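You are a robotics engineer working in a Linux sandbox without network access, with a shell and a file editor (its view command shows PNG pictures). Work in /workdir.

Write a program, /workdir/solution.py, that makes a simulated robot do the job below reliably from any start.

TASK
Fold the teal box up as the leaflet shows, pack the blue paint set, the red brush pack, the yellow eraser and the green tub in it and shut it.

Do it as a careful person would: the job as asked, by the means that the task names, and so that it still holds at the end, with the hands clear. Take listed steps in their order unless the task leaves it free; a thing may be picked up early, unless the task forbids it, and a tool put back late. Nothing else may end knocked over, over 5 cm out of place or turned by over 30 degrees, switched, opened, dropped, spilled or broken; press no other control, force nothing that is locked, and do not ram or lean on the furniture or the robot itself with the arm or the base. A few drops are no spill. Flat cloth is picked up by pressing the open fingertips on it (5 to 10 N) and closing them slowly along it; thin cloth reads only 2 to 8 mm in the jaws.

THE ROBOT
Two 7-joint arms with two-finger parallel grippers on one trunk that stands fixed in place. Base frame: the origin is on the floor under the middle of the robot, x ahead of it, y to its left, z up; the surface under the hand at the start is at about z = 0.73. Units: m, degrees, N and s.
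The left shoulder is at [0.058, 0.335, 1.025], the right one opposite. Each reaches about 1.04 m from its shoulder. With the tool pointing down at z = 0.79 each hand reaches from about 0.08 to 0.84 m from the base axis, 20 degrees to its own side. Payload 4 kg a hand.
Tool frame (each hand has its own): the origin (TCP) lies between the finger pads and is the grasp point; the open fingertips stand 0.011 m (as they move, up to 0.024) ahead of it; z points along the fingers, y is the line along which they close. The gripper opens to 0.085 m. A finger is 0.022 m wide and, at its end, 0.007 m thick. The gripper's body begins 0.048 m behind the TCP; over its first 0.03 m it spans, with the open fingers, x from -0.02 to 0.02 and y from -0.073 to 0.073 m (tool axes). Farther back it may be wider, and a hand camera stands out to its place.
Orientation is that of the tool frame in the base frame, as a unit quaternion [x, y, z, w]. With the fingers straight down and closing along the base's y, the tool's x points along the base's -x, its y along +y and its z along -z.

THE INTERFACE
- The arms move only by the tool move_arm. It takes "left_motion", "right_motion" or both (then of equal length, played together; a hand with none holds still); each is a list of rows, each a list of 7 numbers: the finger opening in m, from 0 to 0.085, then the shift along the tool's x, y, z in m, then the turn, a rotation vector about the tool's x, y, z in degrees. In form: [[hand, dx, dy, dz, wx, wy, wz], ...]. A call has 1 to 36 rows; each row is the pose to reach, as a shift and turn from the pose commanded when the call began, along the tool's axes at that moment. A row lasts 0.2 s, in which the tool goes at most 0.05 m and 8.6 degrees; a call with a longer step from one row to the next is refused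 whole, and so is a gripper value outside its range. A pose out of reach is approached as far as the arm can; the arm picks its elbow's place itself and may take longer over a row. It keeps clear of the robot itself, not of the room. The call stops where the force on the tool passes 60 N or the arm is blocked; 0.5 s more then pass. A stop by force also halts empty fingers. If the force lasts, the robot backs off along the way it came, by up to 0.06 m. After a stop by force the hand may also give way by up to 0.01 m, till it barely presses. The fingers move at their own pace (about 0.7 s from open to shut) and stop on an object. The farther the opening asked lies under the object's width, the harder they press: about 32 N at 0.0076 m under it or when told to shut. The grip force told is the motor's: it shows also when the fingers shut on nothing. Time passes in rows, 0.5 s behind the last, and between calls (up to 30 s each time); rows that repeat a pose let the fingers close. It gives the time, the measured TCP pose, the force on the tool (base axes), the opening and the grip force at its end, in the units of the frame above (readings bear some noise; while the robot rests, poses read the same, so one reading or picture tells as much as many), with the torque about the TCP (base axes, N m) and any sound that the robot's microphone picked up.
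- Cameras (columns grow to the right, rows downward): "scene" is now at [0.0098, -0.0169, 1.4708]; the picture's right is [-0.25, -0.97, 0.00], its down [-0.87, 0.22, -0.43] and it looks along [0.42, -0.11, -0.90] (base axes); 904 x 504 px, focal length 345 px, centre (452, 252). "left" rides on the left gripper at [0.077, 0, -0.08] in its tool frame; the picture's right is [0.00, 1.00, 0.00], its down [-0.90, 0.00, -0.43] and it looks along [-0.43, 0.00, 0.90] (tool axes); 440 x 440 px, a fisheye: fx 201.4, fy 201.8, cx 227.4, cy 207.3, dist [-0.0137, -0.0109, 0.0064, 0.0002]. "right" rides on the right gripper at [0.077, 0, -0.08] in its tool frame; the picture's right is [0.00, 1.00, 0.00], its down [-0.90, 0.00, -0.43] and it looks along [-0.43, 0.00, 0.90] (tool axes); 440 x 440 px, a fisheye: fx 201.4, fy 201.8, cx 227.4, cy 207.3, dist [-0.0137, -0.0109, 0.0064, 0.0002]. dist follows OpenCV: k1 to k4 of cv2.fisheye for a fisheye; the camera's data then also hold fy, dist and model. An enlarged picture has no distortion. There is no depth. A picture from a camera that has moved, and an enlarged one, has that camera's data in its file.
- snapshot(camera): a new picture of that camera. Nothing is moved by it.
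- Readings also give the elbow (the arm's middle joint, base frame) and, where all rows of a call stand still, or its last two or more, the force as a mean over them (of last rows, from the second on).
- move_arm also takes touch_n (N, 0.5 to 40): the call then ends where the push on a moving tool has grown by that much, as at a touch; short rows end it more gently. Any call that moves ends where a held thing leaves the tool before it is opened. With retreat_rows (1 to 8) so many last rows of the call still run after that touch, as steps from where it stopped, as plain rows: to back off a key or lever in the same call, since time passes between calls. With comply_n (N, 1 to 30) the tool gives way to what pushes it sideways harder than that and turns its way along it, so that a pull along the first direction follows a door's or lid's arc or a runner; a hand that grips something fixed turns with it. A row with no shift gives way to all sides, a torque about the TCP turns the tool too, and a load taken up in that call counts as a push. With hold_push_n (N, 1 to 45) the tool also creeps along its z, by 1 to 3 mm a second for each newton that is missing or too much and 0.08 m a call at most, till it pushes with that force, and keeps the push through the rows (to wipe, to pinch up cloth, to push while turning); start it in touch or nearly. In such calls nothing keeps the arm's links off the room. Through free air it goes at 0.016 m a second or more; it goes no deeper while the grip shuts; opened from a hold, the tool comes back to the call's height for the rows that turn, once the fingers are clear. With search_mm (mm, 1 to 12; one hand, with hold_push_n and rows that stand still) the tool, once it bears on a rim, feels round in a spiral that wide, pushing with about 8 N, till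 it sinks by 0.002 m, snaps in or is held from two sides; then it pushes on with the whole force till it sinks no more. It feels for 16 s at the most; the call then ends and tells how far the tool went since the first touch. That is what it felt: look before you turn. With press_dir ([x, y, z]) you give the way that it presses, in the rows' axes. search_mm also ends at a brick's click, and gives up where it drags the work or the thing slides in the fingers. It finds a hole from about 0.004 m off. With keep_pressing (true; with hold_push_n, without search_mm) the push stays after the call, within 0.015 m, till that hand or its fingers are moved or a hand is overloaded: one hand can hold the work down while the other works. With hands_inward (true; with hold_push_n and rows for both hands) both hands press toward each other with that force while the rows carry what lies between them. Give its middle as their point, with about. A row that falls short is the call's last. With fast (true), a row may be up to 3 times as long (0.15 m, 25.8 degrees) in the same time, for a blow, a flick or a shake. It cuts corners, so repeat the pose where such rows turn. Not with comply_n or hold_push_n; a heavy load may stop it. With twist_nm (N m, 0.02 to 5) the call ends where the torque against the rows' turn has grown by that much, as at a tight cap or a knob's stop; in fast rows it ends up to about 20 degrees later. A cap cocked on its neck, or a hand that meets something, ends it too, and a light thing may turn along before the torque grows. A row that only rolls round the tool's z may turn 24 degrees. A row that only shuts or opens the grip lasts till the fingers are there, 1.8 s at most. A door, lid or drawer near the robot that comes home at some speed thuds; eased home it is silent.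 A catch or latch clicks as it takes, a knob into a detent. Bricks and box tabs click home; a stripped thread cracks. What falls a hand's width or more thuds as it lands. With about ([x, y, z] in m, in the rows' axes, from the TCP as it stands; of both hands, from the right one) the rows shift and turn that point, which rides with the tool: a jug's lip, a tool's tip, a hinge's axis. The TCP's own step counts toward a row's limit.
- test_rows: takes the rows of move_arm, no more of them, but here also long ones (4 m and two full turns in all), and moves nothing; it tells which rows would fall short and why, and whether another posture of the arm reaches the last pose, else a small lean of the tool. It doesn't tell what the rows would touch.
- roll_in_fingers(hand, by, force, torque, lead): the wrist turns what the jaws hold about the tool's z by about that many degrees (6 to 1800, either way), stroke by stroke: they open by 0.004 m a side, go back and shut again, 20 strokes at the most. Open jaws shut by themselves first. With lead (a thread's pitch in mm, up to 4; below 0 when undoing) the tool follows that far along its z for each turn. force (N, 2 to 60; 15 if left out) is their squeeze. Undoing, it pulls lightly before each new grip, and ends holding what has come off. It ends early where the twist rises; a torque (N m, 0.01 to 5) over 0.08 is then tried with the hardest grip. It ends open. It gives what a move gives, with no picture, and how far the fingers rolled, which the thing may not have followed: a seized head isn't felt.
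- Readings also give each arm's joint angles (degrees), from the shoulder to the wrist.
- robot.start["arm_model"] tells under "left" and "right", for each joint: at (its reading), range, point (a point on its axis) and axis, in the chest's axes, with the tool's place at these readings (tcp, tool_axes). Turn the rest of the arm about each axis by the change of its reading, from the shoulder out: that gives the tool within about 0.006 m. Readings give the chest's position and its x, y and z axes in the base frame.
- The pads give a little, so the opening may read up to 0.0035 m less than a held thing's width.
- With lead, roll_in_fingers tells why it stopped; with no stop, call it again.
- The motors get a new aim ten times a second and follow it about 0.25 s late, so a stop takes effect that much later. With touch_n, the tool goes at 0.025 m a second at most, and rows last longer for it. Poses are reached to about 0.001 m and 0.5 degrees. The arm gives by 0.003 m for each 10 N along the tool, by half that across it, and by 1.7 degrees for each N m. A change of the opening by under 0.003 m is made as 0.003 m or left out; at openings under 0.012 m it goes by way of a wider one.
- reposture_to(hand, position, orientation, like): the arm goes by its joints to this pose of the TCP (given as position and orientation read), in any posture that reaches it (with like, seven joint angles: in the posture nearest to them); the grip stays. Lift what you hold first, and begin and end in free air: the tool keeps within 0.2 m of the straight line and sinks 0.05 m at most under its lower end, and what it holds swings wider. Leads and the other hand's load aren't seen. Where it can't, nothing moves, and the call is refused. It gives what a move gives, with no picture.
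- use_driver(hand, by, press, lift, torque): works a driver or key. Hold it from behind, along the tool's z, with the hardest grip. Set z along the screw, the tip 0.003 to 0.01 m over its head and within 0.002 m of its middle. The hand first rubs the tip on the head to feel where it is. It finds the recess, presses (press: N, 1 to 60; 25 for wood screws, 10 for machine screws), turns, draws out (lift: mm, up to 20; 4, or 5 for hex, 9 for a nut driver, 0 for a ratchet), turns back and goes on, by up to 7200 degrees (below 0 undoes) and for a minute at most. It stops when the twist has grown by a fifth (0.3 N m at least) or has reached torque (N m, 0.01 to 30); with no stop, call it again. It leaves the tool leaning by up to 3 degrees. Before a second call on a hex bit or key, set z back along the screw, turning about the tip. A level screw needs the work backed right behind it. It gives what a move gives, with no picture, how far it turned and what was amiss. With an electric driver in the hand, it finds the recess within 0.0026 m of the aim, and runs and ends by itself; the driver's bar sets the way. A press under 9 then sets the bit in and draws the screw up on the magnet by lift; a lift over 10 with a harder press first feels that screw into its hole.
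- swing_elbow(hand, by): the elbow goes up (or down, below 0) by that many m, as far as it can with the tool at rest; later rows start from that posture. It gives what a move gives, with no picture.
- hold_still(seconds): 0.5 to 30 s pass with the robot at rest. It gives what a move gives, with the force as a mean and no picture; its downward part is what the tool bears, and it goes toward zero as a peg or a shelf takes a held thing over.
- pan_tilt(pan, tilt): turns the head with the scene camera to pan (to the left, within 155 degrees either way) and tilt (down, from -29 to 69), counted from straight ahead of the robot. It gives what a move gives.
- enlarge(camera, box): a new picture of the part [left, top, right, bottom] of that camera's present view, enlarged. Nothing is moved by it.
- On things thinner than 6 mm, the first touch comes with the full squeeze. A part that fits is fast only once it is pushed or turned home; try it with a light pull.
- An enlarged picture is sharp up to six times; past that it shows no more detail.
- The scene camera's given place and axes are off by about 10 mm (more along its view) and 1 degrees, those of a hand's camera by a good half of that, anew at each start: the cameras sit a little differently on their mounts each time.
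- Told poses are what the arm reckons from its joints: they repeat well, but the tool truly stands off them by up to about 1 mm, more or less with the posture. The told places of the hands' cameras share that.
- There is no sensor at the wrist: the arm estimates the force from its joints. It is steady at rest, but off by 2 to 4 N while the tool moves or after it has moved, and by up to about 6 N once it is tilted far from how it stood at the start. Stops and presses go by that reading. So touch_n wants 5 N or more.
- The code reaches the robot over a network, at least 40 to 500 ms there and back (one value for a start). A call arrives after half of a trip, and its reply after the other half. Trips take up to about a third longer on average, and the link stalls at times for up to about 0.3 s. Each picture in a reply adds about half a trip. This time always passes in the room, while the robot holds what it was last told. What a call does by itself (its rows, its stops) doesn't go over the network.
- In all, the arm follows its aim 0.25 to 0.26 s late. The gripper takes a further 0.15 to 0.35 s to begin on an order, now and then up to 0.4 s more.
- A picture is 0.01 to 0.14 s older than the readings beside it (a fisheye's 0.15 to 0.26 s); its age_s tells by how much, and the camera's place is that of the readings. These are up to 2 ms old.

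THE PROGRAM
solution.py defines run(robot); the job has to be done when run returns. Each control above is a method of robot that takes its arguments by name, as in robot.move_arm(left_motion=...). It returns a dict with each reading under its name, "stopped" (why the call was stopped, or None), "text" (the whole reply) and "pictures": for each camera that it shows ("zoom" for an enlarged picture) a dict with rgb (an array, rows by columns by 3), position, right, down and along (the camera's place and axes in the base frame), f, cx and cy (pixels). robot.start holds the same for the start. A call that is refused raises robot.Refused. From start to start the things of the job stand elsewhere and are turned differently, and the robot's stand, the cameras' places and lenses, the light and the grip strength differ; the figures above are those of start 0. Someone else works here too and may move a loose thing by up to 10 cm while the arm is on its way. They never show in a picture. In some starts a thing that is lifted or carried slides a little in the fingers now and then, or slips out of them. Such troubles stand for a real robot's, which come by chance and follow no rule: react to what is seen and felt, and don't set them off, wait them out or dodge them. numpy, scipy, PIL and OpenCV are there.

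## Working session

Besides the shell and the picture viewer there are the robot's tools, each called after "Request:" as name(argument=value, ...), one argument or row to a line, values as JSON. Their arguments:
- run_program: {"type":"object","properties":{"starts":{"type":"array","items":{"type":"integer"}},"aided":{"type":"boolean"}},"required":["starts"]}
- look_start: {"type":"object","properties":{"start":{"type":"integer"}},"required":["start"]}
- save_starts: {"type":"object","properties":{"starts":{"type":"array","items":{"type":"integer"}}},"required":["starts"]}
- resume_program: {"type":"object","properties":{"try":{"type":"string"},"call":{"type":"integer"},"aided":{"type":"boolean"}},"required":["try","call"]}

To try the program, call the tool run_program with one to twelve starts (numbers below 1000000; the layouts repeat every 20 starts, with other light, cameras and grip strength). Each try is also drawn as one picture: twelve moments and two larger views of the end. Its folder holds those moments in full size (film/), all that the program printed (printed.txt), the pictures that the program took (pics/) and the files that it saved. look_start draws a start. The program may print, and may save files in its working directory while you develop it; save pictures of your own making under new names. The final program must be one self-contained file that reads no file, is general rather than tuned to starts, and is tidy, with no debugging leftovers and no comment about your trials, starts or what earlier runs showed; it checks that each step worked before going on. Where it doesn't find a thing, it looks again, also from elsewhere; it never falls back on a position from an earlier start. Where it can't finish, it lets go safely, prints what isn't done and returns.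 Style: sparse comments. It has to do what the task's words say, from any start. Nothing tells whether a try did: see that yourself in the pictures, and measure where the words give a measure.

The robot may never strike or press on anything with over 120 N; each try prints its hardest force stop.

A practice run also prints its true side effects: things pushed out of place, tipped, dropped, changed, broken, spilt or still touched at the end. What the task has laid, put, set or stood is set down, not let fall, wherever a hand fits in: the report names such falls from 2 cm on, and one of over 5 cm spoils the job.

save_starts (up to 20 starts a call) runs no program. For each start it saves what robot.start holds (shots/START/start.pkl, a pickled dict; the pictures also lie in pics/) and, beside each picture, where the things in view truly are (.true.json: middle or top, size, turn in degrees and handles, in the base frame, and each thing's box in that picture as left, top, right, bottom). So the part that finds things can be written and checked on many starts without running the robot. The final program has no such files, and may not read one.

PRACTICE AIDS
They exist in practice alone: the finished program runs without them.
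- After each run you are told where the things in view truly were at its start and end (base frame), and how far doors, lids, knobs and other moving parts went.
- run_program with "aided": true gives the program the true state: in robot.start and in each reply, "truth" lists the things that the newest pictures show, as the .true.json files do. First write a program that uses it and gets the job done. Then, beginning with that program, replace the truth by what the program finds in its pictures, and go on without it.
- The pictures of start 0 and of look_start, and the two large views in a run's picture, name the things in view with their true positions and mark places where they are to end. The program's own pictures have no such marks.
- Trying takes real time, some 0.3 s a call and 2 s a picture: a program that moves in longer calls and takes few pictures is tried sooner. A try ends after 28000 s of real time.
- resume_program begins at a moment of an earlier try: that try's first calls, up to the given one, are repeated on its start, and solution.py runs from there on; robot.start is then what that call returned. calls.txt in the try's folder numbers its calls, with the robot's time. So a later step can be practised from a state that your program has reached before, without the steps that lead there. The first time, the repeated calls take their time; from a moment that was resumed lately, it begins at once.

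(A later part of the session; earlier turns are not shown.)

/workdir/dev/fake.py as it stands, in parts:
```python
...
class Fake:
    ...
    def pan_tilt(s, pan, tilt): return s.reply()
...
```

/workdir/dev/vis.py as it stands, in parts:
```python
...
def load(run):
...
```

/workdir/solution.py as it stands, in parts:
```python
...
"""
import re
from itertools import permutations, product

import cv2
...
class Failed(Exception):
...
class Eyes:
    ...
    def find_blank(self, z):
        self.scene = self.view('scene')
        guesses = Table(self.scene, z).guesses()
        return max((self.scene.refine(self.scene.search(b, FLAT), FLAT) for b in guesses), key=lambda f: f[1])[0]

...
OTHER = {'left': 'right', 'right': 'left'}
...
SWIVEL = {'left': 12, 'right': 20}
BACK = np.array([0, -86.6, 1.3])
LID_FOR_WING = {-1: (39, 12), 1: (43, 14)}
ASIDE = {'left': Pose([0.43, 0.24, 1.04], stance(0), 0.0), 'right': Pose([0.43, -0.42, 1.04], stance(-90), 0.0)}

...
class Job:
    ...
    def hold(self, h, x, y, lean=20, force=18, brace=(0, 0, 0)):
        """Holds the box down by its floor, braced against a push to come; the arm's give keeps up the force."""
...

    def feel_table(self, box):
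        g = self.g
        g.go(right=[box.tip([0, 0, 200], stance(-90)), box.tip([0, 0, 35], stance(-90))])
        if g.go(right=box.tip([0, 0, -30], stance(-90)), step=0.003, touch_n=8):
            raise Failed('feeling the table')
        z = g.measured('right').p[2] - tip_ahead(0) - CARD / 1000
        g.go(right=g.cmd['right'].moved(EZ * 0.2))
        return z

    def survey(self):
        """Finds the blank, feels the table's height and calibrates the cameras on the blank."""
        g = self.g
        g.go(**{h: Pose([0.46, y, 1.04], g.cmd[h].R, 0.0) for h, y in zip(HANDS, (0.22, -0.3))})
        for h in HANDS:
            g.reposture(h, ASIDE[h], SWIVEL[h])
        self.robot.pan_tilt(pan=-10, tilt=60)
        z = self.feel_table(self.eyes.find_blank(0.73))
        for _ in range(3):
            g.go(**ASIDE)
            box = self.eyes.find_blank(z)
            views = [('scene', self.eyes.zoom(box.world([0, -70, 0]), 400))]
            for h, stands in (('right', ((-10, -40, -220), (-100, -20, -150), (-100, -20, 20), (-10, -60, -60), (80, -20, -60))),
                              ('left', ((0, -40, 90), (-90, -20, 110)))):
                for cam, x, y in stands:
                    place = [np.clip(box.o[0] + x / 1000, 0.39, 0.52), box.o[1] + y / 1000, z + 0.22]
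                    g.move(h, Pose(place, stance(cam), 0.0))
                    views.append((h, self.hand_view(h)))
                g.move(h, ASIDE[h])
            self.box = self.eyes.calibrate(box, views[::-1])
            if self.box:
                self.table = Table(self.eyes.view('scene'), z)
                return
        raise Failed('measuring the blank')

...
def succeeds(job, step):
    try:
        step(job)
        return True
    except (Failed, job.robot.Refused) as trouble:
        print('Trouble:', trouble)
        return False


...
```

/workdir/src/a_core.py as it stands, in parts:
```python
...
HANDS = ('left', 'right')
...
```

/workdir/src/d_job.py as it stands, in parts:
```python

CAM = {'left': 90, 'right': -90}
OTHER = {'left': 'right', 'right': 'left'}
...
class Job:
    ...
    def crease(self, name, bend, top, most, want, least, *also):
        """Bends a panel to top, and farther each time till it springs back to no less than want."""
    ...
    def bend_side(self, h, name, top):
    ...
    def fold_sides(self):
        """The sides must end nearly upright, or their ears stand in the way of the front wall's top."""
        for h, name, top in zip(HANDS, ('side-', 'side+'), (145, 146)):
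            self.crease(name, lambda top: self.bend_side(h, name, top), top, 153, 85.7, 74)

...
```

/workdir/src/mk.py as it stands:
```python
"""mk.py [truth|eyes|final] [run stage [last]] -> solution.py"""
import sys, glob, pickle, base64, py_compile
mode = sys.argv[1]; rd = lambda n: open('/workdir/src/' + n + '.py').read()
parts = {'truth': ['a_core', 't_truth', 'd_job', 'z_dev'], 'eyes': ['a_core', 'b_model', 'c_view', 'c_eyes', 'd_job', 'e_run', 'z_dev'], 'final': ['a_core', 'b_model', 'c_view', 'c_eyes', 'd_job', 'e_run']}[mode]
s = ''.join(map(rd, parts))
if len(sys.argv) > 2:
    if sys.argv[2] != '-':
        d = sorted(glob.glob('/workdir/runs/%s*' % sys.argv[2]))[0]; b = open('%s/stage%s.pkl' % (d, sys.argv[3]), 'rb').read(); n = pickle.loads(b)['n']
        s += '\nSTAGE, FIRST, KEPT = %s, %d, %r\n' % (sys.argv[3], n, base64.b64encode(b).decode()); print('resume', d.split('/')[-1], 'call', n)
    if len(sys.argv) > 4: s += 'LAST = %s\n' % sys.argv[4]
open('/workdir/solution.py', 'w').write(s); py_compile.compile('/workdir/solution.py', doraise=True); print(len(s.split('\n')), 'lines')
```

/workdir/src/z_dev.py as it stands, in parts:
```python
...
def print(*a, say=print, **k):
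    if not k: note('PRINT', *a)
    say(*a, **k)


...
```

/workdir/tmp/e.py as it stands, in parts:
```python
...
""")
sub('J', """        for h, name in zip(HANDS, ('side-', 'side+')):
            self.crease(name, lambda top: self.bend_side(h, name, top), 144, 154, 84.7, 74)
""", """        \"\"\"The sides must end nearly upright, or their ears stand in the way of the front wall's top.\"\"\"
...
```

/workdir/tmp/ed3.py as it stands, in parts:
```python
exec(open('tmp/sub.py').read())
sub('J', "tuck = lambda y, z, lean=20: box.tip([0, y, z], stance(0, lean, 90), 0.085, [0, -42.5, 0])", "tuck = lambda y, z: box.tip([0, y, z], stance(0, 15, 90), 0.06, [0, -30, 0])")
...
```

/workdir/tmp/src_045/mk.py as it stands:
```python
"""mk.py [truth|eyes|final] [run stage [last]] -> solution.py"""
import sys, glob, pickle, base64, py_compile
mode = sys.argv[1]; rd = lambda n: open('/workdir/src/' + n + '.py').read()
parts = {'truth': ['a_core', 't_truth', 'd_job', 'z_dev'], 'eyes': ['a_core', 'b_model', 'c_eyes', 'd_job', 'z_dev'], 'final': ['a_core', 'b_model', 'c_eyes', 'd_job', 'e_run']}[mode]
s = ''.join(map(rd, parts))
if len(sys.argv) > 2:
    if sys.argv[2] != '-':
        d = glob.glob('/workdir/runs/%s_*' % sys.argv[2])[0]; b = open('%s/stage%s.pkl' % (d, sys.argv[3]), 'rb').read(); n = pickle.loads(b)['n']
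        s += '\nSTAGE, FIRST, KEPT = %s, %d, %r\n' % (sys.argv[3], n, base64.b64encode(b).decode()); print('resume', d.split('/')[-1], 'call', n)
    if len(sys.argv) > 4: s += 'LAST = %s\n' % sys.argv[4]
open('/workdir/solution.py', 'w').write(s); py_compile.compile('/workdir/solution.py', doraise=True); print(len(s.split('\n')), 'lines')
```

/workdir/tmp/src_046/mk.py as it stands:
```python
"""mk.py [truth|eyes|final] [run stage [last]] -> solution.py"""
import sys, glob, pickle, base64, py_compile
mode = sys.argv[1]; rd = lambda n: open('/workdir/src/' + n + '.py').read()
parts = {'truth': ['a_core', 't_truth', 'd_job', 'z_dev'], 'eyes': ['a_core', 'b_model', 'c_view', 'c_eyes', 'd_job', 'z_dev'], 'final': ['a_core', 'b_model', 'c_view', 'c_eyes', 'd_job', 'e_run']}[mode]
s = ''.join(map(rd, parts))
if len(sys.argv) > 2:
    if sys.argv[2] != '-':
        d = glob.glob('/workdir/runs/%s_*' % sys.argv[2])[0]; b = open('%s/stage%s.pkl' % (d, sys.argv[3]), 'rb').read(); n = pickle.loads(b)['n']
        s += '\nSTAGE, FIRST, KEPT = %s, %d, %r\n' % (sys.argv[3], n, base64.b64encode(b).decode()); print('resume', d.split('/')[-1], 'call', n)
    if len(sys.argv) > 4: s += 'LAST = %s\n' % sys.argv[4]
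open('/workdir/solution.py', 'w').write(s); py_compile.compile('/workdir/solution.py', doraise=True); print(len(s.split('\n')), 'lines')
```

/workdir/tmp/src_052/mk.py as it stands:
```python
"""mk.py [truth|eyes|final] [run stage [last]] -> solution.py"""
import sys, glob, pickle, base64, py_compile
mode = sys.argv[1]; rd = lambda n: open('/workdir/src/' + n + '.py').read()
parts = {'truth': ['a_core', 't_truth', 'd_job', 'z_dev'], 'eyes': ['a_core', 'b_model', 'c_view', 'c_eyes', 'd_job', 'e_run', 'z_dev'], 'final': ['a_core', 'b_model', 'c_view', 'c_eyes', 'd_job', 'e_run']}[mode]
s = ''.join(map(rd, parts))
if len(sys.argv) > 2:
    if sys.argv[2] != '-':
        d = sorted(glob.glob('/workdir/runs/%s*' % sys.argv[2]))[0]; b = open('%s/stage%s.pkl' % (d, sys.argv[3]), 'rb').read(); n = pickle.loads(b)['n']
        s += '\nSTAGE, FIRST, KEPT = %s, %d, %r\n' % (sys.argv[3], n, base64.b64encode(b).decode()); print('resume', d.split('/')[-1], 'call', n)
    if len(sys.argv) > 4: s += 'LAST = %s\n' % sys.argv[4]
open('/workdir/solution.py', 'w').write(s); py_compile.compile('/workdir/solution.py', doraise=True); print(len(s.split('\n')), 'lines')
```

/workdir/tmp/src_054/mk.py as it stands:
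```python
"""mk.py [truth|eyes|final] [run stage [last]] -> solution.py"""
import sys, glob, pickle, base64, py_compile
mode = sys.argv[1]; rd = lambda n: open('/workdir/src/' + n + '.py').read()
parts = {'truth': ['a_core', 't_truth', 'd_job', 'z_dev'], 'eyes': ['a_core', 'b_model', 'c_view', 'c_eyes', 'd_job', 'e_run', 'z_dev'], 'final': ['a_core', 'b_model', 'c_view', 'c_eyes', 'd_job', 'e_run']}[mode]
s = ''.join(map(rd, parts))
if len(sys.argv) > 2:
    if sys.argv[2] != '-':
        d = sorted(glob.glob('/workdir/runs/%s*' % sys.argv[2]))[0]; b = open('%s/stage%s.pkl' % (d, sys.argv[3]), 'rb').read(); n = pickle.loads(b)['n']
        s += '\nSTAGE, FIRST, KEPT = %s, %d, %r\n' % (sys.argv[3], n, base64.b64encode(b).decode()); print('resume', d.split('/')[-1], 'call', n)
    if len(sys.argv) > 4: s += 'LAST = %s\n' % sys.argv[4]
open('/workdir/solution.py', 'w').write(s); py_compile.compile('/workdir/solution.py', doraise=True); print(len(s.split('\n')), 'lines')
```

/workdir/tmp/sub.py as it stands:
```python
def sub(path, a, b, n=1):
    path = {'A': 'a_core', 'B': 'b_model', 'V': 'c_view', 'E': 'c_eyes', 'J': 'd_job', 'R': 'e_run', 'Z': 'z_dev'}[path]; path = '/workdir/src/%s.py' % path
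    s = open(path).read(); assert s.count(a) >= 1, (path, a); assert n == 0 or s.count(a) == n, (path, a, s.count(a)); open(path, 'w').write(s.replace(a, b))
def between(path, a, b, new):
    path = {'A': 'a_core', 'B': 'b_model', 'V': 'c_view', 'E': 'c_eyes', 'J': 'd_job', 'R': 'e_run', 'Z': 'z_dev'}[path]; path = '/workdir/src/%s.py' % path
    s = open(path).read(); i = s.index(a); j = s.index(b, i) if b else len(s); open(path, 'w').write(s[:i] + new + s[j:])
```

```bash
cd /workdir; python3 - <<'E'
import cv2, numpy as np, json
ims=[]
for n in ('350','358','367','378'):
    import glob
    f=glob.glob('runs/068_start22/pics/%s_left.png'%n)
    if not f: continue
    im=cv2.imread(f[0])[130:330,130:330]; ims.append(cv2.resize(im,None,fx=1.6,fy=1.6,interpolation=cv2.INTER_CUBIC))
cv2.imwrite('tmp/a.png',np.hstack(ims))
import pickle
idx=pickle.load(open('runs/068_start22/index.pkl','rb'))
for e in idx[-14:]:
    t=e['things']['green tub']; print(e['n'],e['name'],t['centre'],t.get('tilt'),t['yaw'],t.get('size'))
E
```

```text
314 left [0.474, 0.015, 0.748] 90 -107.0 [0.036, 0.036, 0.037]
317 zoom [0.475, 0.013, 0.748] 90 -104.0 [0.036, 0.036, 0.037]
320 zoom [0.468, 0.022, 0.748] 90 -102.0 [0.036, 0.036, 0.037]
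322 left [0.468, 0.022, 0.748] 90 -102.0 [0.036, 0.036, 0.037]
325 zoom [0.468, 0.02, 0.748] 90 -99.0 [0.036, 0.036, 0.037]
327 zoom [0.491, -0.159, 0.813] 90 178.0 [0.036, 0.036, 0.037]
329 left [0.491, -0.159, 0.813] 90 177.0 [0.036, 0.036, 0.037]
333 left [0.492, -0.159, 0.751] 90 178.0 [0.036, 0.036, 0.037]
335 zoom [0.492, -0.159, 0.751] 90 178.0 [0.036, 0.036, 0.037]
336 zoom [0.492, -0.159, 0.751] 90 178.0 [0.036, 0.036, 0.037]
337 zoom [0.492, -0.159, 0.751] 90 178.0 [0.036, 0.036, 0.037]
358 zoom [0.492, -0.157, 0.751] 90 178.0 [0.036, 0.036, 0.037]
360 scene [0.492, -0.157, 0.751] 90 178.0 [0.036, 0.036, 0.037]
362 scene [0.492, -0.157, 0.751] 90 178.0 [0.036, 0.036, 0.037]
```

View /workdir/tmp/a.png

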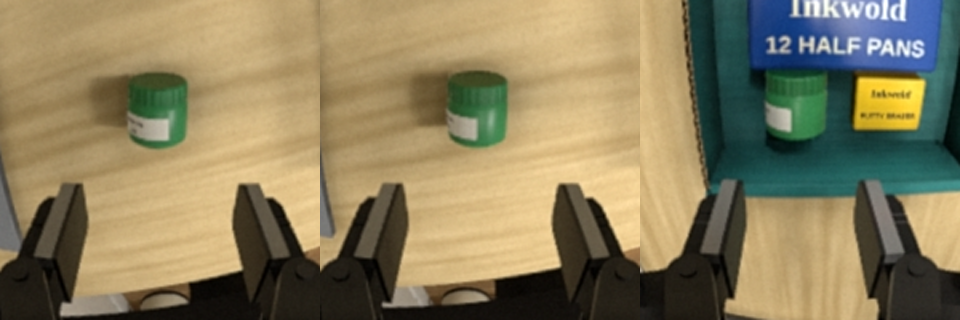

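```bash
cd /workdir; python3 - <<'E'
exec(open('tmp/sub.py').read())
sub('J', """        for h, name, top in zip(HANDS, ('side-', 'side+'), (145, 146)):
            self.crease(name, lambda top: self.bend_side(h, name, top), top, 153, 85.7, 74)""", """        for h, name in zip(HANDS, ('side-', 'side+')):
            self.crease(name, lambda top: self.bend_side(h, name, top), 144, 153, 85.7, 74)""")
E
python3 src/mk.py eyes 064_start47 5 7
```

```text
resume 064_start47 call 218
1572 lines
```

Request:
resume_program(
  try="064_start47",
  call=218,
  aided=true,
)

```text
start 47: the program ran to its end; ended at 651 s after 60 calls; force stops 2, the hardest at 88 N; side effects: none; picture: runs/069_start47/film.png
truly, at the start (base frame, m): teal box middle [0.497, -0.15, 0.731], turned -171.0 degrees; blue paint set middle [0.565, 0.235, 0.752], turned -163.0 degrees; teal box inside top [0.497, -0.152, 0.733], turned -171.0 degrees; red brush pack middle [0.591, 0.151, 0.751], turned -163.0 degrees; yellow eraser middle [0.576, 0.34, 0.751], turned -163.0 degrees; green tub middle [0.496, 0.315, 0.76], turned -163.0 degrees; teal box front wall middle [0.479, -0.039, 0.731], turned to -0.0 degrees (shut 90.0, open 0.0); teal box left front ear middle [0.585, -0.022, 0.731], turned to -0.0 degrees (shut 90.0, open 0.0); teal box left side middle [0.603, -0.133, 0.731], turned to -0.0 degrees (shut 90.0, open 0.0); teal box wall top middle [0.475, -0.011, 0.731], turned to -0.0 degrees (shut 90.0, open 0.0); teal box inner wall middle [0.47, 0.017, 0.731], turned to -0.0 degrees (shut 90.0, open 0.0); teal box right front ear middle [0.374, -0.056, 0.731], turned to -0.0 degrees (shut 90.0, open 0.0); starter goods board middle [0.561, 0.247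, 0.736], turned -163.0 degrees; teal box right side middle [0.391, -0.167, 0.731], turned to -0.0 degrees (shut 90.0, open 0.0); teal box back wall middle [0.515, -0.261, 0.731], turned to -0.0 degrees (shut 90.0, open 0.0); teal box left back ear middle [0.621, -0.243, 0.731], turned to 0.0 degrees (shut 90.0, open 0.0)
truly, at the end (base frame, m): teal box middle [0.453, -0.193, 0.731], turned -180.0 degrees; blue paint set middle [0.565, 0.235, 0.752], turned -163.0 degrees; teal box inside top [0.453, -0.195, 0.733], turned -180.0 degrees; red brush pack middle [0.591, 0.151, 0.751], turned -163.0 degrees; yellow eraser middle [0.576, 0.34, 0.751], turned -163.0 degrees; green tub middle [0.496, 0.315, 0.76], turned -163.0 degrees; teal box wall top middle [0.452, -0.11, 0.782], turned to 90.9 degrees (shut 90.0, open 0.0); teal box front wall middle [0.452, -0.107, 0.757], turned to 89.4 degrees (shut 90.0, open 0.0); teal box inner wall middle [0.452, -0.114, 0.757], turned to 88.3 degrees (shut 90.0, open 0.0); teal box left front ear middle [0.504, -0.11, 0.757], turned to 89.6 degrees (shut 90.0, open 0.0); teal box right front ear middle [0.4, -0.11, 0.757], turned to 89.6 degrees (shut 90.0, open 0.0); teal box left side middle [0.534, -0.193, 0.757], turned to 90.0 degrees (shut 90.0, open 0.0); teal box right side middle [0.371, -0.194, 0.757], turned to 89.6 degrees (shut 90.0, open 0.0); teal box lid flap middle [0.454, -0.468, 0.844], turned to 67.1 degrees (shut 90.0, open 0.0); teal box left back ear middle [0.506, -0.276, 0.757], turned to 90.8 degrees (shut 90.0, open 0.0); teal box right back ear middle [0.4, -0.276, 0.757], turned to 90.9 degrees (shut 90.0, open 0.0)
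truly, parts that move: teal box front wall turns from 90 (shut) to 0 (open) degrees: -0 at the start, -0.1 to 90.9 on the way, 89.4 at the end; teal box left front ear turns from 90 (shut) to 0 (open) degrees: -0 at the start, -56.2 to 149.9 on the way, 89.6 at the end; teal box left side turns from 90 (shut) to 0 (open) degrees: -0 at the start, -0 to 154.2 on the way, 90 at the end; teal box wall top turns from 90 (shut) to 0 (open) degrees: -0 at the start, -1.8 to 95.6 on the way, 90.9 at the end; teal box inner wall turns from 90 (shut) to 0 (open) degrees: -0 at the start, -0 to 109.9 on the way, 88.3 at the end; teal box right front ear turns from 90 (shut) to 0 (open) degrees: -0 at the start, -73.5 to 157.4 on the way, 89.6 at the end; teal box right side turns from 90 (shut) to 0 (open) degrees: -0 at the start, -0 to 159.5 on the way, 89.6 at the end; teal box back wall turns from 90 (shut) to 0 (open) degrees: -0 at the start, -0.4 to 90.5 on the way, 10.5 at the end
```

```bash
cd /workdir; python3 - <<'E'
exec(open('tmp/sub.py').read())
sub('J', """        self.robot.pan_tilt(pan=-10, tilt=60)
        z = self.feel_table(self.eyes.find_blank(0.73))
""", """        z = self.feel_table(self.seek_blank())
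""")
sub('J', "    def feel_table(self, box):", """    def seek_blank(self):
        for pan, tilt in ((-10, 60), (-35, 55), (15, 55), (-10, 45)):
            self.robot.pan_tilt(pan=pan, tilt=tilt)
            with suppress(Failed):
                return self.eyes.find_blank(TABLE_GUESS)
        raise Failed('finding the blank')

    def feel_table(self, box):""")
sub('J', "BACK = np.array([0, -86.6, 1.3])", "TABLE_GUESS = 0.73\nBACK = np.array([0, -86.6, 1.3])")
sub('A', "import re\n", "import re\nfrom contextlib import suppress\n")
sub('R', "except (Failed, job.robot.Refused) as", "except (Failed, ValueError, job.robot.Refused) as")
E
python3 src/mk.py eyes; python3 dev/dry.py 1 2>&1 | tail -3; python3 src/mk.py final; python3 -m pyflakes solution.py 2>&1 | head; awk 'length>125' solution.py | wc -l; awk '{print length}' solution.py | sort -n | tail -3; grep -n '#' solution.py; grep -n 'print\|open(' solution.py; python3 - <<'E'
import ast,re
s=open('/workdir/solution.py').read()
for n in ast.walk(ast.parse(s)):
    names=[n.name] if isinstance(n,(ast.FunctionDef,ast.ClassDef)) else [t.id for t in getattr(n,'targets',[]) if isinstance(t,ast.Name) and t.id.isupper()]
    for k in names:
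        if len(re.findall(r'\b'+k+r'\b',s))<2 and not k.startswith('__'): print('unused',k)
E
```

```text
1577 lines
dry 1 265 calls, 747 s
1417 lines
python3.13: No module named pyflakes
1
123
124
129
160:                # A stop also takes the push off the hand that holds the box down.
168:                # Card that springs off a finger is told as a held thing leaving the tool.
529:    # How near an edge to look (mm), the angles to try, and by how much the fold can have come undone.
855:            # The pads skim the table, and hop over its front edge.
1369:        # One finger lowers the lid while the other's pad guides the flap in behind the front wall.
202:            print('Trouble:', trouble)
1397:        print('Trouble:', trouble)
1414:            print('Not done:', '; '.join(name for name, _ in STEPS[i:]))
1416:    print('The box is folded, packed and shut.')
unused run
```

```bash
cd /workdir; awk 'length>125' solution.py; python3 - <<'E'
exec(open('tmp/sub.py').read())
sub('J', "CAM = {'left': 90, 'right': -90}", "CAM = {'left': 90, 'right': -90}")
E
grep -n -B2 -A2 "self.crease(name, lambda top: self.bend_ear" src/d_job.py
```

```text
            for h, stands in (('right', ((-10, -40, -220), (-100, -20, -150), (-100, -20, 20), (-10, -60, -60), (80, -20, -60))),
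367-        self.hold(OTHER[h], 0, *{'left': (-50, 25, 15), 'right': (28, 25, 15)}[h])
368-        for name in names:
369:            self.crease(name, lambda top: self.bend_ear(h, 1 if '+' in name else -1, top),
370-                        152 if h == 'left' else 158, 168, 80, 70, PANELS[name].parent)
371-        self.park()
```

```bash
cd /workdir; python3 - <<'E'
exec(open('tmp/sub.py').read())
between('J', "            for h, stands in (('right', ((-10", "                for cam, x, y in stands:", "            for h, stands in VIEWPOINTS.items():\n")
sub('J', "ASIDE = {", """# From where each hand's camera looks at the blank to be calibrated: heading, and x and y in mm from the floor's middle.
VIEWPOINTS = {'right': ((-10, -40, -220), (-100, -20, -150), (-100, -20, 20), (-10, -60, -60), (80, -20, -60)),
              'left': ((0, -40, 90), (-90, -20, 110))}
ASIDE = {""")
sub('J', "self.hold(OTHER[h], 0, *{'left': (-50, 25, 15), 'right': (28, 25, 15)}[h])", "self.hold(OTHER[h], 0, -50 if h == 'left' else 28, 25, 15)")
E
python3 src/mk.py eyes; python3 dev/dry.py 1 2>&1 | tail -3; python3 src/mk.py final; cp solution.py tmp/final_a.py
```

```text
1579 lines
dry 1 265 calls, 747 s
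1419 lines
```

Request:
run_program(
  starts=[100,101,103,105,110,111],
)

```text
start 100: the program ran to its end; ended at 789 s after 328 calls; force stops 0; side effects: none; picture: runs/070_start100/film.png
truly, at the start (base frame, m): teal box middle [0.525, -0.21, 0.731], turned 147.0 degrees; blue paint set middle [0.664, 0.217, 0.752], turned -10.0 degrees; teal box inside top [0.524, -0.211, 0.733], turned 147.0 degrees; red brush pack middle [0.68, 0.304, 0.751], turned -10.0 degrees; yellow eraser middle [0.606, 0.129, 0.751], turned -10.0 degrees; green tub middle [0.689, 0.114, 0.76], turned -10.0 degrees; teal box right side middle [0.435, -0.151, 0.731], turned to 0.0 degrees (shut 90.0, open 0.0); starter goods board middle [0.662, 0.205, 0.736], turned -10.0 degrees; teal box front wall middle [0.586, -0.116, 0.731], turned to -0.0 degrees (shut 90.0, open 0.0); teal box back wall middle [0.463, -0.304, 0.731], turned to -0.0 degrees (shut 90.0, open 0.0); teal box right front ear middle [0.497, -0.057, 0.731], turned to -0.0 degrees (shut 90.0, open 0.0); teal box wall top middle [0.602, -0.092, 0.731], turned to -0.0 degrees (shut 90.0, open 0.0); teal box left side middle [0.614, -0.268, 0.731], turned to -0.0 degrees (shut 90.0, open 0.0); teal box right back ear middle [0.374, -0.245, 0.731], turned to 0.0 degrees (shut 90.0, open 0.0); teal box inner wall middle [0.618, -0.068, 0.731], turned to -0.0 degrees (shut 90.0, open 0.0); teal box left front ear middle [0.676, -0.174, 0.731], turned to -0.0 degrees (shut 90.0, open 0.0)
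truly, at the end (base frame, m): teal box middle [0.455, -0.191, 0.731], turned 180.0 degrees; blue paint set middle [0.456, -0.193, 0.743], turned -1.0 degrees; teal box inside top [0.455, -0.193, 0.733], turned 180.0 degrees; red brush pack middle [0.457, -0.249, 0.742], turned 0.0 degrees; yellow eraser middle [0.426, -0.145, 0.742], turned -1.0 degrees; green tub middle [0.484, -0.148, 0.751], turned -14.0 degrees; teal box wall top middle [0.455, -0.107, 0.782], turned to 92.2 degrees (shut 90.0, open 0.0); teal box front wall middle [0.455, -0.104, 0.757], turned to 89.4 degrees (shut 90.0, open 0.0); teal box inner wall middle [0.455, -0.111, 0.757], turned to 87.0 degrees (shut 90.0, open 0.0); teal box lid flap middle [0.455, -0.115, 0.758], turned to 88.5 degrees (shut 90.0, open 0.0); teal box right front ear middle [0.403, -0.107, 0.757], turned to 89.6 degrees (shut 90.0, open 0.0); teal box back wall middle [0.455, -0.278, 0.757], turned to 89.7 degrees (shut 90.0, open 0.0); teal box right back ear middle [0.402, -0.274, 0.757], turned to 89.6 degrees (shut 90.0, open 0.0); teal box left back ear middle [0.508, -0.275, 0.757], turned to 89.6 degrees (shut 90.0, open 0.0); teal box lid middle [0.455, -0.196, 0.781], turned to 91.6 degrees (shut 90.0, open 0.0); teal box left lid wing middle [0.533, -0.194, 0.761], turned to 88.0 degrees (shut 90.0, open 0.0)
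truly, parts that move: teal box right side turns from 90 (shut) to 0 (open) degrees: 0 at the start, 0 to 146.7 on the way, 89.7 at the end; teal box front wall turns from 90 (shut) to 0 (open) degrees: -0 at the start, -0.1 to 90.6 on the way, 89.4 at the end; teal box back wall turns from 90 (shut) to 0 (open) degrees: -0 at the start, -0.7 to 90.5 on the way, 89.7 at the end; teal box right front ear turns from 90 (shut) to 0 (open) degrees: -0 at the start, -27.9 to 150 on the way, 89.6 at the end; teal box wall top turns from 90 (shut) to 0 (open) degrees: -0 at the start, -1.6 to 93.8 on the way, 92.2 at the end; teal box left side turns from 90 (shut) to 0 (open) degrees: -0 at the start, -0 to 148.6 on the way, 89.8 at the end; teal box right back ear turns from 90 (shut) to 0 (open) degrees: 0 at the start, -27.9 to 157.3 on the way, 89.6 at the end; teal box inner wall turns from 90 (shut) to 0 (open) degrees: -0 at the start, -0 to 109.8 on the way, 87 at the end
The box is folded, packed and shut.

start 101: the program ran to its end; ended at 805 s after 341 calls; force stops 0; side effects: none; picture: runs/070_start101/film.png
truly, at the start (base frame, m): teal box middle [0.472, -0.249, 0.731], turned 142.0 degrees; blue paint set middle [0.421, 0.212, 0.752], turned 36.0 degrees; teal box inside top [0.471, -0.251, 0.733], turned 142.0 degrees; red brush pack middle [0.37, 0.283, 0.751], turned 36.0 degrees; yellow eraser middle [0.444, 0.108, 0.751], turned 36.0 degrees; green tub middle [0.512, 0.157, 0.76], turned 36.0 degrees; teal box right side middle [0.388, -0.184, 0.731], turned to -0.0 degrees (shut 90.0, open 0.0); teal box right front ear middle [0.457, -0.095, 0.731], turned to -0.0 degrees (shut 90.0, open 0.0); starter goods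 board middle [0.428, 0.202, 0.736], turned 36.0 degrees; teal box front wall middle [0.541, -0.161, 0.731], turned to -0.0 degrees (shut 90.0, open 0.0); teal box wall top middle [0.559, -0.138, 0.731], turned to -0.0 degrees (shut 90.0, open 0.0); teal box inner wall middle [0.577, -0.116, 0.731], turned to -0.0 degrees (shut 90.0, open 0.0); teal box right back ear middle [0.319, -0.272, 0.731], turned to 0.0 degrees (shut 90.0, open 0.0); teal box back wall middle [0.403, -0.338, 0.731], turned to -0.0 degrees (shut 90.0, open 0.0); teal box left side middle [0.557, -0.315, 0.731], turned to -0.0 degrees (shut 90.0, open 0.0); teal box left front ear middle [0.626, -0.227, 0.731], turned to -0.0 degrees (shut 90.0, open 0.0)
truly, at the end (base frame, m): teal box middle [0.456, -0.191, 0.731], turned 178.0 degrees; blue paint set middle [0.457, -0.193, 0.743], turned -2.0 degrees; teal box inside top [0.456, -0.193, 0.733], turned 178.0 degrees; red brush pack middle [0.453, -0.249, 0.742], turned -2.0 degrees; yellow eraser middle [0.428, -0.144, 0.742], turned -2.0 degrees; green tub middle [0.486, -0.147, 0.751], turned 36.0 degrees; teal box wall top middle [0.458, -0.108, 0.782], turned to 92.2 degrees (shut 90.0, open 0.0); teal box front wall middle [0.458, -0.104, 0.757], turned to 89.4 degrees (shut 90.0, open 0.0); teal box inner wall middle [0.458, -0.111, 0.757], turned to 87.0 degrees (shut 90.0, open 0.0); teal box lid flap middle [0.458, -0.115, 0.758], turned to 87.4 degrees (shut 90.0, open 0.0); teal box right front ear middle [0.406, -0.106, 0.757], turned to 89.6 degrees (shut 90.0, open 0.0); teal box back wall middle [0.453, -0.278, 0.757], turned to 88.8 degrees (shut 90.0, open 0.0); teal box left back ear middle [0.506, -0.276, 0.757], turned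 to 89.6 degrees (shut 90.0, open 0.0); teal box right back ear middle [0.4, -0.273, 0.757], turned to 89.6 degrees (shut 90.0, open 0.0); teal box lid middle [0.456, -0.197, 0.781], turned to 92.6 degrees (shut 90.0, open 0.0); teal box right lid wing middle [0.378, -0.192, 0.761], turned to 87.9 degrees (shut 90.0, open 0.0)
truly, parts that move: teal box right side turns from 90 (shut) to 0 (open) degrees: -0 at the start, -0 to 146.6 on the way, 89.6 at the end; teal box right front ear turns from 90 (shut) to 0 (open) degrees: -0 at the start, -27.9 to 153.2 on the way, 89.6 at the end; teal box front wall turns from 90 (shut) to 0 (open) degrees: -0 at the start, -0.1 to 90.6 on the way, 89.4 at the end; teal box wall top turns from 90 (shut) to 0 (open) degrees: -0 at the start, -1.6 to 92.3 on the way, 92.2 at the end; teal box inner wall turns from 90 (shut) to 0 (open) degrees: -0 at the start, -0 to 109.5 on the way, 87 at the end; teal box right back ear turns from 90 (shut) to 0 (open) degrees: 0 at the start, -27.9 to 157.1 on the way, 89.6 at the end; teal box back wall turns from 90 (shut) to 0 (open) degrees: -0 at the start, -0.7 to 90.5 on the way, 88.8 at the end; teal box left side turns from 90 (shut) to 0 (open) degrees: -0 at the start, -0 to 149.5 on the way, 89.9 at the end
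The box is folded, packed and shut.

start 103: the program ran to its end; ended at 885 s after 350 calls; force stops 0; side effects: none; picture: runs/070_start103/film.png
truly, at the start (base frame, m): teal box middle [0.49, -0.135, 0.731], turned 162.0 degrees; blue paint set middle [0.567, 0.223, 0.752], turned -150.0 degrees; teal box inside top [0.489, -0.137, 0.733], turned 162.0 degrees; red brush pack middle [0.611, 0.147, 0.751], turned -150.0 degrees; yellow eraser middle [0.555, 0.328, 0.751], turned -150.0 degrees; green tub middle [0.483, 0.286, 0.76], turned -150.0 degrees; starter goods board middle [0.561, 0.233, 0.736], turned -150.0 degrees; teal box right side middle [0.388, -0.102, 0.731], turned to -0.0 degrees (shut 90.0, open 0.0); teal box back wall middle [0.455, -0.242, 0.731], turned to -0.0 degrees (shut 90.0, open 0.0); teal box right back ear middle [0.354, -0.209, 0.731], turned to 0.0 degrees (shut 90.0, open 0.0); teal box front wall middle [0.524, -0.028, 0.731], turned to -0.0 degrees (shut 90.0, open 0.0); teal box right front ear middle [0.422, 0.005, 0.731], turned to -0.0 degrees (shut 90.0, open 0.0); teal box left side middle [0.592, -0.168, 0.731], turned to -0.0 degrees (shut 90.0, open 0.0); teal box left back ear middle [0.557, -0.274, 0.731], turned to 0.0 degrees (shut 90.0, open 0.0); teal box wall top middle [0.533, -0.001, 0.731], turned to -0.0 degrees (shut 90.0, open 0.0); teal box lid middle [0.423, -0.344, 0.731], turned to 0.0 degrees (shut 90.0, open 0.0)
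truly, at the end (base frame, m): teal box middle [0.457, -0.193, 0.731], turned 179.0 degrees; blue paint set middle [0.456, -0.197, 0.743], turned 179.0 degrees; teal box inside top [0.457, -0.195, 0.733], turned 179.0 degrees; red brush pack middle [0.456, -0.252, 0.742], turned 179.0 degrees; yellow eraser middle [0.427, -0.148, 0.742], turned 178.0 degrees; green tub middle [0.484, -0.148, 0.751], turned -149.0 degrees; teal box wall top middle [0.458, -0.11, 0.782], turned to 91.7 degrees (shut 90.0, open 0.0); teal box front wall middle [0.458, -0.107, 0.757], turned to 89.4 degrees (shut 90.0, open 0.0); teal box inner wall middle [0.458, -0.114, 0.757], turned to 87.5 degrees (shut 90.0, open 0.0); teal box lid flap middle [0.458, -0.118, 0.758], turned to 86.1 degrees (shut 90.0, open 0.0); teal box right front ear middle [0.406, -0.109, 0.757], turned to 89.6 degrees (shut 90.0, open 0.0); teal box back wall middle [0.455, -0.281, 0.757], turned to 87.6 degrees (shut 90.0, open 0.0); teal box right back ear middle [0.402, -0.276, 0.757], turned to 89.4 degrees (shut 90.0, open 0.0); teal box left back ear middle [0.508, -0.278, 0.757], turned to 89.4 degrees (shut 90.0, open 0.0); teal box lid middle [0.457, -0.201, 0.781], turned to 93.6 degrees (shut 90.0, open 0.0); teal box right lid wing middle [0.379, -0.196, 0.761], turned to 87.9 degrees (shut 90.0, open 0.0)
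truly, parts that move: teal box right side turns from 90 (shut) to 0 (open) degrees: -0 at the start, -0 to 146.6 on the way, 89.6 at the end; teal box back wall turns from 90 (shut) to 0 (open) degrees: -0 at the start, -0.7 to 90.5 on the way, 87.6 at the end; teal box right back ear turns from 90 (shut) to 0 (open) degrees: 0 at the start, -27.9 to 154 on the way, 89.4 at the end; teal box front wall turns from 90 (shut) to 0 (open) degrees: -0 at the start, -0.1 to 90.8 on the way, 89.4 at the end; teal box right front ear turns from 90 (shut) to 0 (open) degrees: -0 at the start, -27.9 to 152.3 on the way, 89.6 at the end; teal box left side turns from 90 (shut) to 0 (open) degrees: -0 at the start, -0 to 148.1 on the way, 89.7 at the end; teal box left back ear turns from 90 (shut) to 0 (open) degrees: 0 at the start, -34.3 to 154.4 on the way, 89.4 at the end; teal box wall top turns from 90 (shut) to 0 (open) degrees: -0 at the start, -1.6 to 93 on the way, 91.7 at the end
Trouble: shutting the lid
The box is folded, packed and shut.

start 105: the program ran to its end; ended at 878 s after 372 calls; force stops 0; side effects: none; picture: runs/070_start105/film.png
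truly, at the start (base frame, m): teal box middle [0.39, -0.053, 0.731], turned 172.0 degrees; blue paint set middle [0.529, 0.292, 0.752], turned -140.0 degrees; teal box inside top [0.39, -0.055, 0.733], turned 172.0 degrees; red brush pack middle [0.586, 0.225, 0.751], turned -140.0 degrees; yellow eraser middle [0.498, 0.393, 0.751], turned -140.0 degrees; green tub middle [0.434, 0.339, 0.76], turned -140.0 degrees; teal box left side middle [0.496, -0.068, 0.731], turned to -0.0 degrees (shut 90.0, open 0.0); teal box left front ear middle [0.512, 0.044, 0.731], turned to -0.0 degrees (shut 90.0, open 0.0); teal box front wall middle [0.406, 0.058, 0.731], turned to -0.0 degrees (shut 90.0, open 0.0); teal box left back ear middle [0.481, -0.179, 0.731], turned to 0.0 degrees (shut 90.0, open 0.0); teal box wall top middle [0.41, 0.087, 0.731], turned to -0.0 degrees (shut 90.0, open 0.0); teal box back wall middle [0.375, -0.164, 0.731], turned to -0.0 degrees (shut 90.0, open 0.0); teal box inner wall middle [0.414, 0.115, 0.731], turned to -0.0 degrees (shut 90.0, open 0.0); teal box right side middle [0.284, -0.038, 0.731], turned to -0.0 degrees (shut 90.0, open 0.0); starter box leaflet middle [0.688, -0.18, 0.863], turned -98.0 degrees; teal box right front ear middle [0.3, 0.073, 0.731], turned to -0.0 degrees (shut 90.0, open 0.0)
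truly, at the end (base frame, m): teal box middle [0.406, -0.15, 0.731], turned -175.0 degrees; blue paint set middle [0.409, -0.154, 0.743], turned -175.0 degrees; teal box inside top [0.406, -0.151, 0.733], turned -175.0 degrees; red brush pack middle [0.415, -0.21, 0.742], turned -174.0 degrees; yellow eraser middle [0.376, -0.108, 0.742], turned -175.0 degrees; green tub middle [0.429, -0.101, 0.751], turned -137.0 degrees; teal box wall top middle [0.398, -0.066, 0.782], turned to 92.3 degrees (shut 90.0, open 0.0); teal box front wall middle [0.398, -0.063, 0.757], turned to 89.4 degrees (shut 90.0, open 0.0); teal box inner wall middle [0.399, -0.07, 0.757], turned to 86.9 degrees (shut 90.0, open 0.0); teal box lid flap middle [0.399, -0.074, 0.758], turned to 87.2 degrees (shut 90.0, open 0.0); teal box right front ear middle [0.346, -0.071, 0.757], turned to 89.6 degrees (shut 90.0, open 0.0); teal box back wall middle [0.414, -0.236, 0.757], turned to 88.4 degrees (shut 90.0, open 0.0); teal box right back ear middle [0.361, -0.238, 0.757], turned to 89.6 degrees (shut 90.0, open 0.0); teal box left back ear middle [0.467, -0.228, 0.757], turned to 89.6 degrees (shut 90.0, open 0.0); teal box lid middle [0.407, -0.156, 0.781], turned to 92.7 degrees (shut 90.0, open 0.0); teal box right lid wing middle [0.329, -0.16, 0.761], turned to 87.9 degrees (shut 90.0, open 0.0)
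truly, parts that move: teal box left side turns from 90 (shut) to 0 (open) degrees: -0 at the start, -0 to 148.8 on the way, 89.8 at the end; teal box left front ear turns from 90 (shut) to 0 (open) degrees: -0 at the start, -36.6 to 148.9 on the way, 89.6 at the end; teal box front wall turns from 90 (shut) to 0 (open) degrees: -0 at the start, -0.1 to 90.6 on the way, 89.4 at the end; teal box left back ear turns from 90 (shut) to 0 (open) degrees: 0 at the start, -36.6 to 155.7 on the way, 89.6 at the end; teal box wall top turns from 90 (shut) to 0 (open) degrees: -0 at the start, -1.6 to 96.5 on the way, 92.3 at the end; teal box back wall turns from 90 (shut) to 0 (open) degrees: -0 at the start, -0.9 to 90.5 on the way, 88.4 at the end; teal box inner wall turns from 90 (shut) to 0 (open) degrees: -0 at the start, -0 to 109.7 on the way, 86.9 at the end; teal box right side turns from 90 (shut) to 0 (open) degrees: -0 at the start, -0 to 146.5 on the way, 89.6 at the end
The box is folded, packed and shut.

start 110: the program ran to its end; ended at 870 s after 323 calls; force stops 0; side effects: none; picture: runs/070_start110/film.png
truly, at the start (base frame, m): teal box middle [0.537, -0.136, 0.731], turned -156.0 degrees; blue paint set middle [0.537, 0.237, 0.752], turned 142.0 degrees; teal box inside top [0.538, -0.138, 0.733], turned -156.0 degrees; red brush pack middle [0.483, 0.168, 0.751], turned 142.0 degrees; yellow eraser middle [0.629, 0.289, 0.751], turned 142.0 degrees; green tub middle [0.563, 0.34, 0.76], turned 142.0 degrees; teal box right side middle [0.439, -0.18, 0.731], turned to -0.0 degrees (shut 90.0, open 0.0); teal box front wall middle [0.491, -0.034, 0.731], turned to -0.0 degrees (shut 90.0, open 0.0); teal box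 left side middle [0.635, -0.092, 0.731], turned to -0.0 degrees (shut 90.0, open 0.0); teal box back wall middle [0.583, -0.239, 0.731], turned to -0.0 degrees (shut 90.0, open 0.0); teal box wall top middle [0.479, -0.007, 0.731], turned to -0.0 degrees (shut 90.0, open 0.0); teal box right front ear middle [0.393, -0.077, 0.731], turned to -0.0 degrees (shut 90.0, open 0.0); teal box right back ear middle [0.485, -0.282, 0.731], turned to 0.0 degrees (shut 90.0, open 0.0); teal box left front ear middle [0.589, 0.01, 0.731], turned to -0.0 degrees (shut 90.0, open 0.0); teal box inner wall middle [0.468, 0.019, 0.731], turned to -0.0 degrees (shut 90.0, open 0.0); teal box left back ear middle [0.68, -0.194, 0.731], turned to 0.0 degrees (shut 90.0, open 0.0)
truly, at the end (base frame, m): teal box middle [0.498, -0.193, 0.731], turned 173.0 degrees; blue paint set middle [0.498, -0.197, 0.743], turned 172.0 degrees; teal box inside top [0.497, -0.195, 0.733], turned 173.0 degrees; red brush pack middle [0.489, -0.252, 0.742], turned 173.0 degrees; yellow eraser middle [0.475, -0.144, 0.742], turned 173.0 degrees; green tub middle [0.531, -0.149, 0.751], turned 136.0 degrees; teal box wall top middle [0.508, -0.11, 0.782], turned to 90.9 degrees (shut 90.0, open 0.0); teal box front wall middle [0.508, -0.107, 0.757], turned to 89.4 degrees (shut 90.0, open 0.0); teal box inner wall middle [0.507, -0.114, 0.757], turned to 88.3 degrees (shut 90.0, open 0.0); teal box lid flap middle [0.507, -0.118, 0.758], turned to 88.1 degrees (shut 90.0, open 0.0); teal box right front ear middle [0.456, -0.104, 0.757], turned to 89.6 degrees (shut 90.0, open 0.0); teal box back wall middle [0.487, -0.28, 0.757], turned to 89.3 degrees (shut 90.0, open 0.0); teal box left back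 ear middle [0.54, -0.283, 0.757], turned to 89.6 degrees (shut 90.0, open 0.0); teal box right back ear middle [0.435, -0.27, 0.757], turned to 89.6 degrees (shut 90.0, open 0.0); teal box lid middle [0.497, -0.199, 0.781], turned to 92.0 degrees (shut 90.0, open 0.0); teal box right lid wing middle [0.42, -0.186, 0.761], turned to 88.0 degrees (shut 90.0, open 0.0)
truly, parts that move: teal box right side turns from 90 (shut) to 0 (open) degrees: -0 at the start, -0 to 146.7 on the way, 89.7 at the end; teal box front wall turns from 90 (shut) to 0 (open) degrees: -0 at the start, -0.1 to 90.6 on the way, 89.4 at the end; teal box left side turns from 90 (shut) to 0 (open) degrees: -0 at the start, -0.1 to 148.5 on the way, 89.6 at the end; teal box back wall turns from 90 (shut) to 0 (open) degrees: -0 at the start, -0.9 to 90.5 on the way, 89.3 at the end; teal box wall top turns from 90 (shut) to 0 (open) degrees: -0 at the start, -1.4 to 93.6 on the way, 90.9 at the end; teal box right front ear turns from 90 (shut) to 0 (open) degrees: -0 at the start, -27.9 to 152.3 on the way, 89.6 at the end; teal box right back ear turns from 90 (shut) to 0 (open) degrees: 0 at the start, -27.9 to 155.1 on the way, 89.6 at the end; teal box left front ear turns from 90 (shut) to 0 (open) degrees: -0 at the start, -35.3 to 148.4 on the way, 89.6 at the end
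The box is folded, packed and shut.

start 111: the program ran to its end; ended at 781 s after 338 calls; force stops 0; side effects: none; picture: runs/070_start111/film.png
truly, at the start (base frame, m): teal box middle [0.552, -0.188, 0.731], turned 142.0 degrees; blue paint set middle [0.643, 0.186, 0.752], turned 77.0 degrees; teal box inside top [0.551, -0.189, 0.733], turned 142.0 degrees; red brush pack middle [0.557, 0.206, 0.751], turned 77.0 degrees; yellow eraser middle [0.728, 0.124, 0.751], turned 77.0 degrees; green tub middle [0.746, 0.206, 0.76], turned 77.0 degrees; starter goods board middle [0.654, 0.184, 0.736], turned 77.0 degrees; teal box right side middle [0.468, -0.121, 0.731], turned to 0.0 degrees (shut 90.0, open 0.0); teal box right front ear middle [0.538, -0.033, 0.731], turned to -0.0 degrees (shut 90.0, open 0.0); teal box right back ear middle [0.399, -0.209, 0.731], turned to 0.0 degrees (shut 90.0, open 0.0); teal box back wall middle [0.482, -0.276, 0.731], turned to -0.0 degrees (shut 90.0, open 0.0); teal box front wall middle [0.622, -0.1, 0.731], turned to -0.0 degrees (shut 90.0, open 0.0); teal box wall top middle [0.64, -0.077, 0.731], turned to -0.0 degrees (shut 90.0, open 0.0); teal box inner wall middle [0.657, -0.055, 0.731], turned to -0.0 degrees (shut 90.0, open 0.0); teal box right lid wing middle [0.338, -0.302, 0.731], turned to 0.0 degrees (shut 90.0, open 0.0); teal box left side middle [0.636, -0.254, 0.731], turned to -0.0 degrees (shut 90.0, open 0.0)
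truly, at the end (base frame, m): teal box middle [0.498, -0.194, 0.731], turned 171.0 degrees; blue paint set middle [0.501, -0.199, 0.743], turned -9.0 degrees; teal box inside top [0.497, -0.196, 0.733], turned 171.0 degrees; red brush pack middle [0.49, -0.255, 0.742], turned -8.0 degrees; yellow eraser middle [0.478, -0.144, 0.742], turned -10.0 degrees; green tub middle [0.534, -0.155, 0.751], turned 34.0 degrees; teal box wall top middle [0.511, -0.112, 0.782], turned to 91.9 degrees (shut 90.0, open 0.0); teal box front wall middle [0.511, -0.109, 0.757], turned to 89.4 degrees (shut 90.0, open 0.0); teal box inner wall middle [0.51, -0.116, 0.757], turned to 87.3 degrees (shut 90.0, open 0.0); teal box lid flap middle [0.509, -0.12, 0.755], turned to 85.8 degrees (shut 90.0, open 0.0); teal box right front ear middle [0.459, -0.104, 0.757], turned to 89.6 degrees (shut 90.0, open 0.0); teal box back wall middle [0.484, -0.281, 0.757], turned to 88.2 degrees (shut 90.0, open 0.0); teal box left back ear middle [0.537, -0.285, 0.757], turned to 89.6 degrees (shut 90.0, open 0.0); teal box right back ear middle [0.432, -0.268, 0.757], turned to 89.6 degrees (shut 90.0, open 0.0); teal box lid middle [0.497, -0.201, 0.779], turned to 94.0 degrees (shut 90.0, open 0.0); teal box right side middle [0.417, -0.182, 0.757], turned to 89.8 degrees (shut 90.0, open 0.0)
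truly, parts that move: teal box right side turns from 90 (shut) to 0 (open) degrees: 0 at the start, 0 to 149.3 on the way, 89.8 at the end; teal box right front ear turns from 90 (shut) to 0 (open) degrees: -0 at the start, -38.9 to 156.2 on the way, 89.6 at the end; teal box right back ear turns from 90 (shut) to 0 (open) degrees: 0 at the start, -38.9 to 154.7 on the way, 89.6 at the end; teal box back wall turns from 90 (shut) to 0 (open) degrees: -0 at the start, -0.8 to 90.5 on the way, 88.2 at the end; teal box front wall turns from 90 (shut) to 0 (open) degrees: -0 at the start, -0 to 90.8 on the way, 89.4 at the end; teal box wall top turns from 90 (shut) to 0 (open) degrees: -0 at the start, -1.6 to 93.3 on the way, 91.9 at the end; teal box inner wall turns from 90 (shut) to 0 (open) degrees: -0 at the start, -0 to 109 on the way, 87.3 at the end; teal box right lid wing turns from 90 (shut) to 0 (open) degrees: 0 at the start, 0 to 145.5 on the way, 87.8 at the end
The box is folded, packed and shut.
```

View /workdir/runs/070_start103/film.png

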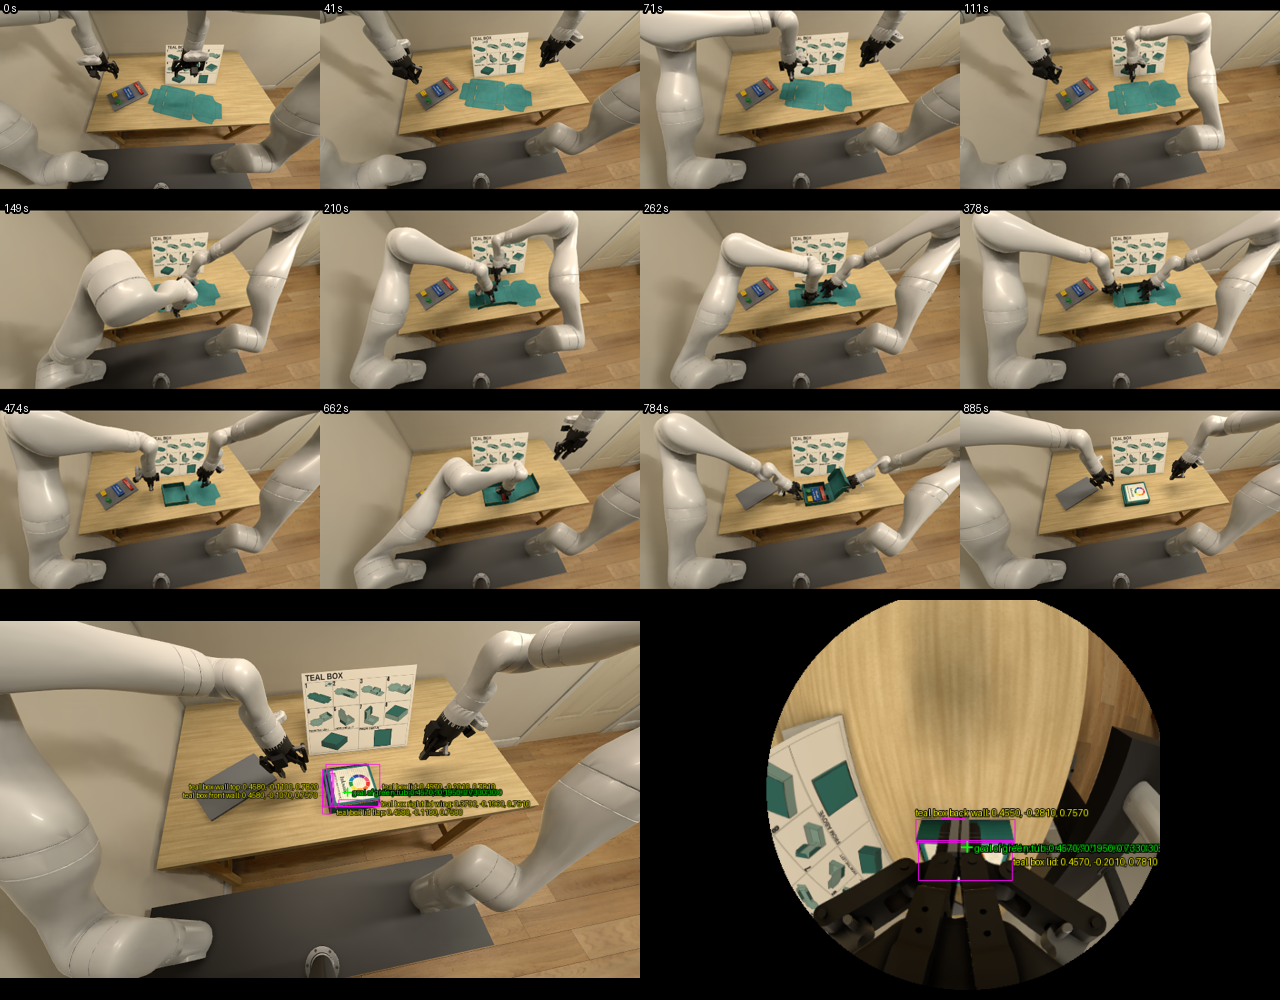

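```bash
cd /workdir; ls runs/070_start103 runs/070_start103/pics | tail -12 | tr '\n' ' '; tail -5 runs/070_start103/calls.txt
```

```text
357_zoom.json 357_zoom.png 358_zoom.json 358_zoom.png 359_zoom.json 359_zoom.png 375_zoom.json 375_zoom.png 382_zoom.json 382_zoom.png 398_zoom.json 398_zoom.png 346 874.8 s move_arm
347 878.6 s hold_still
348 881.1 s move_arm
349 884.9 s hold_still
350 885.1 s enlarge
```

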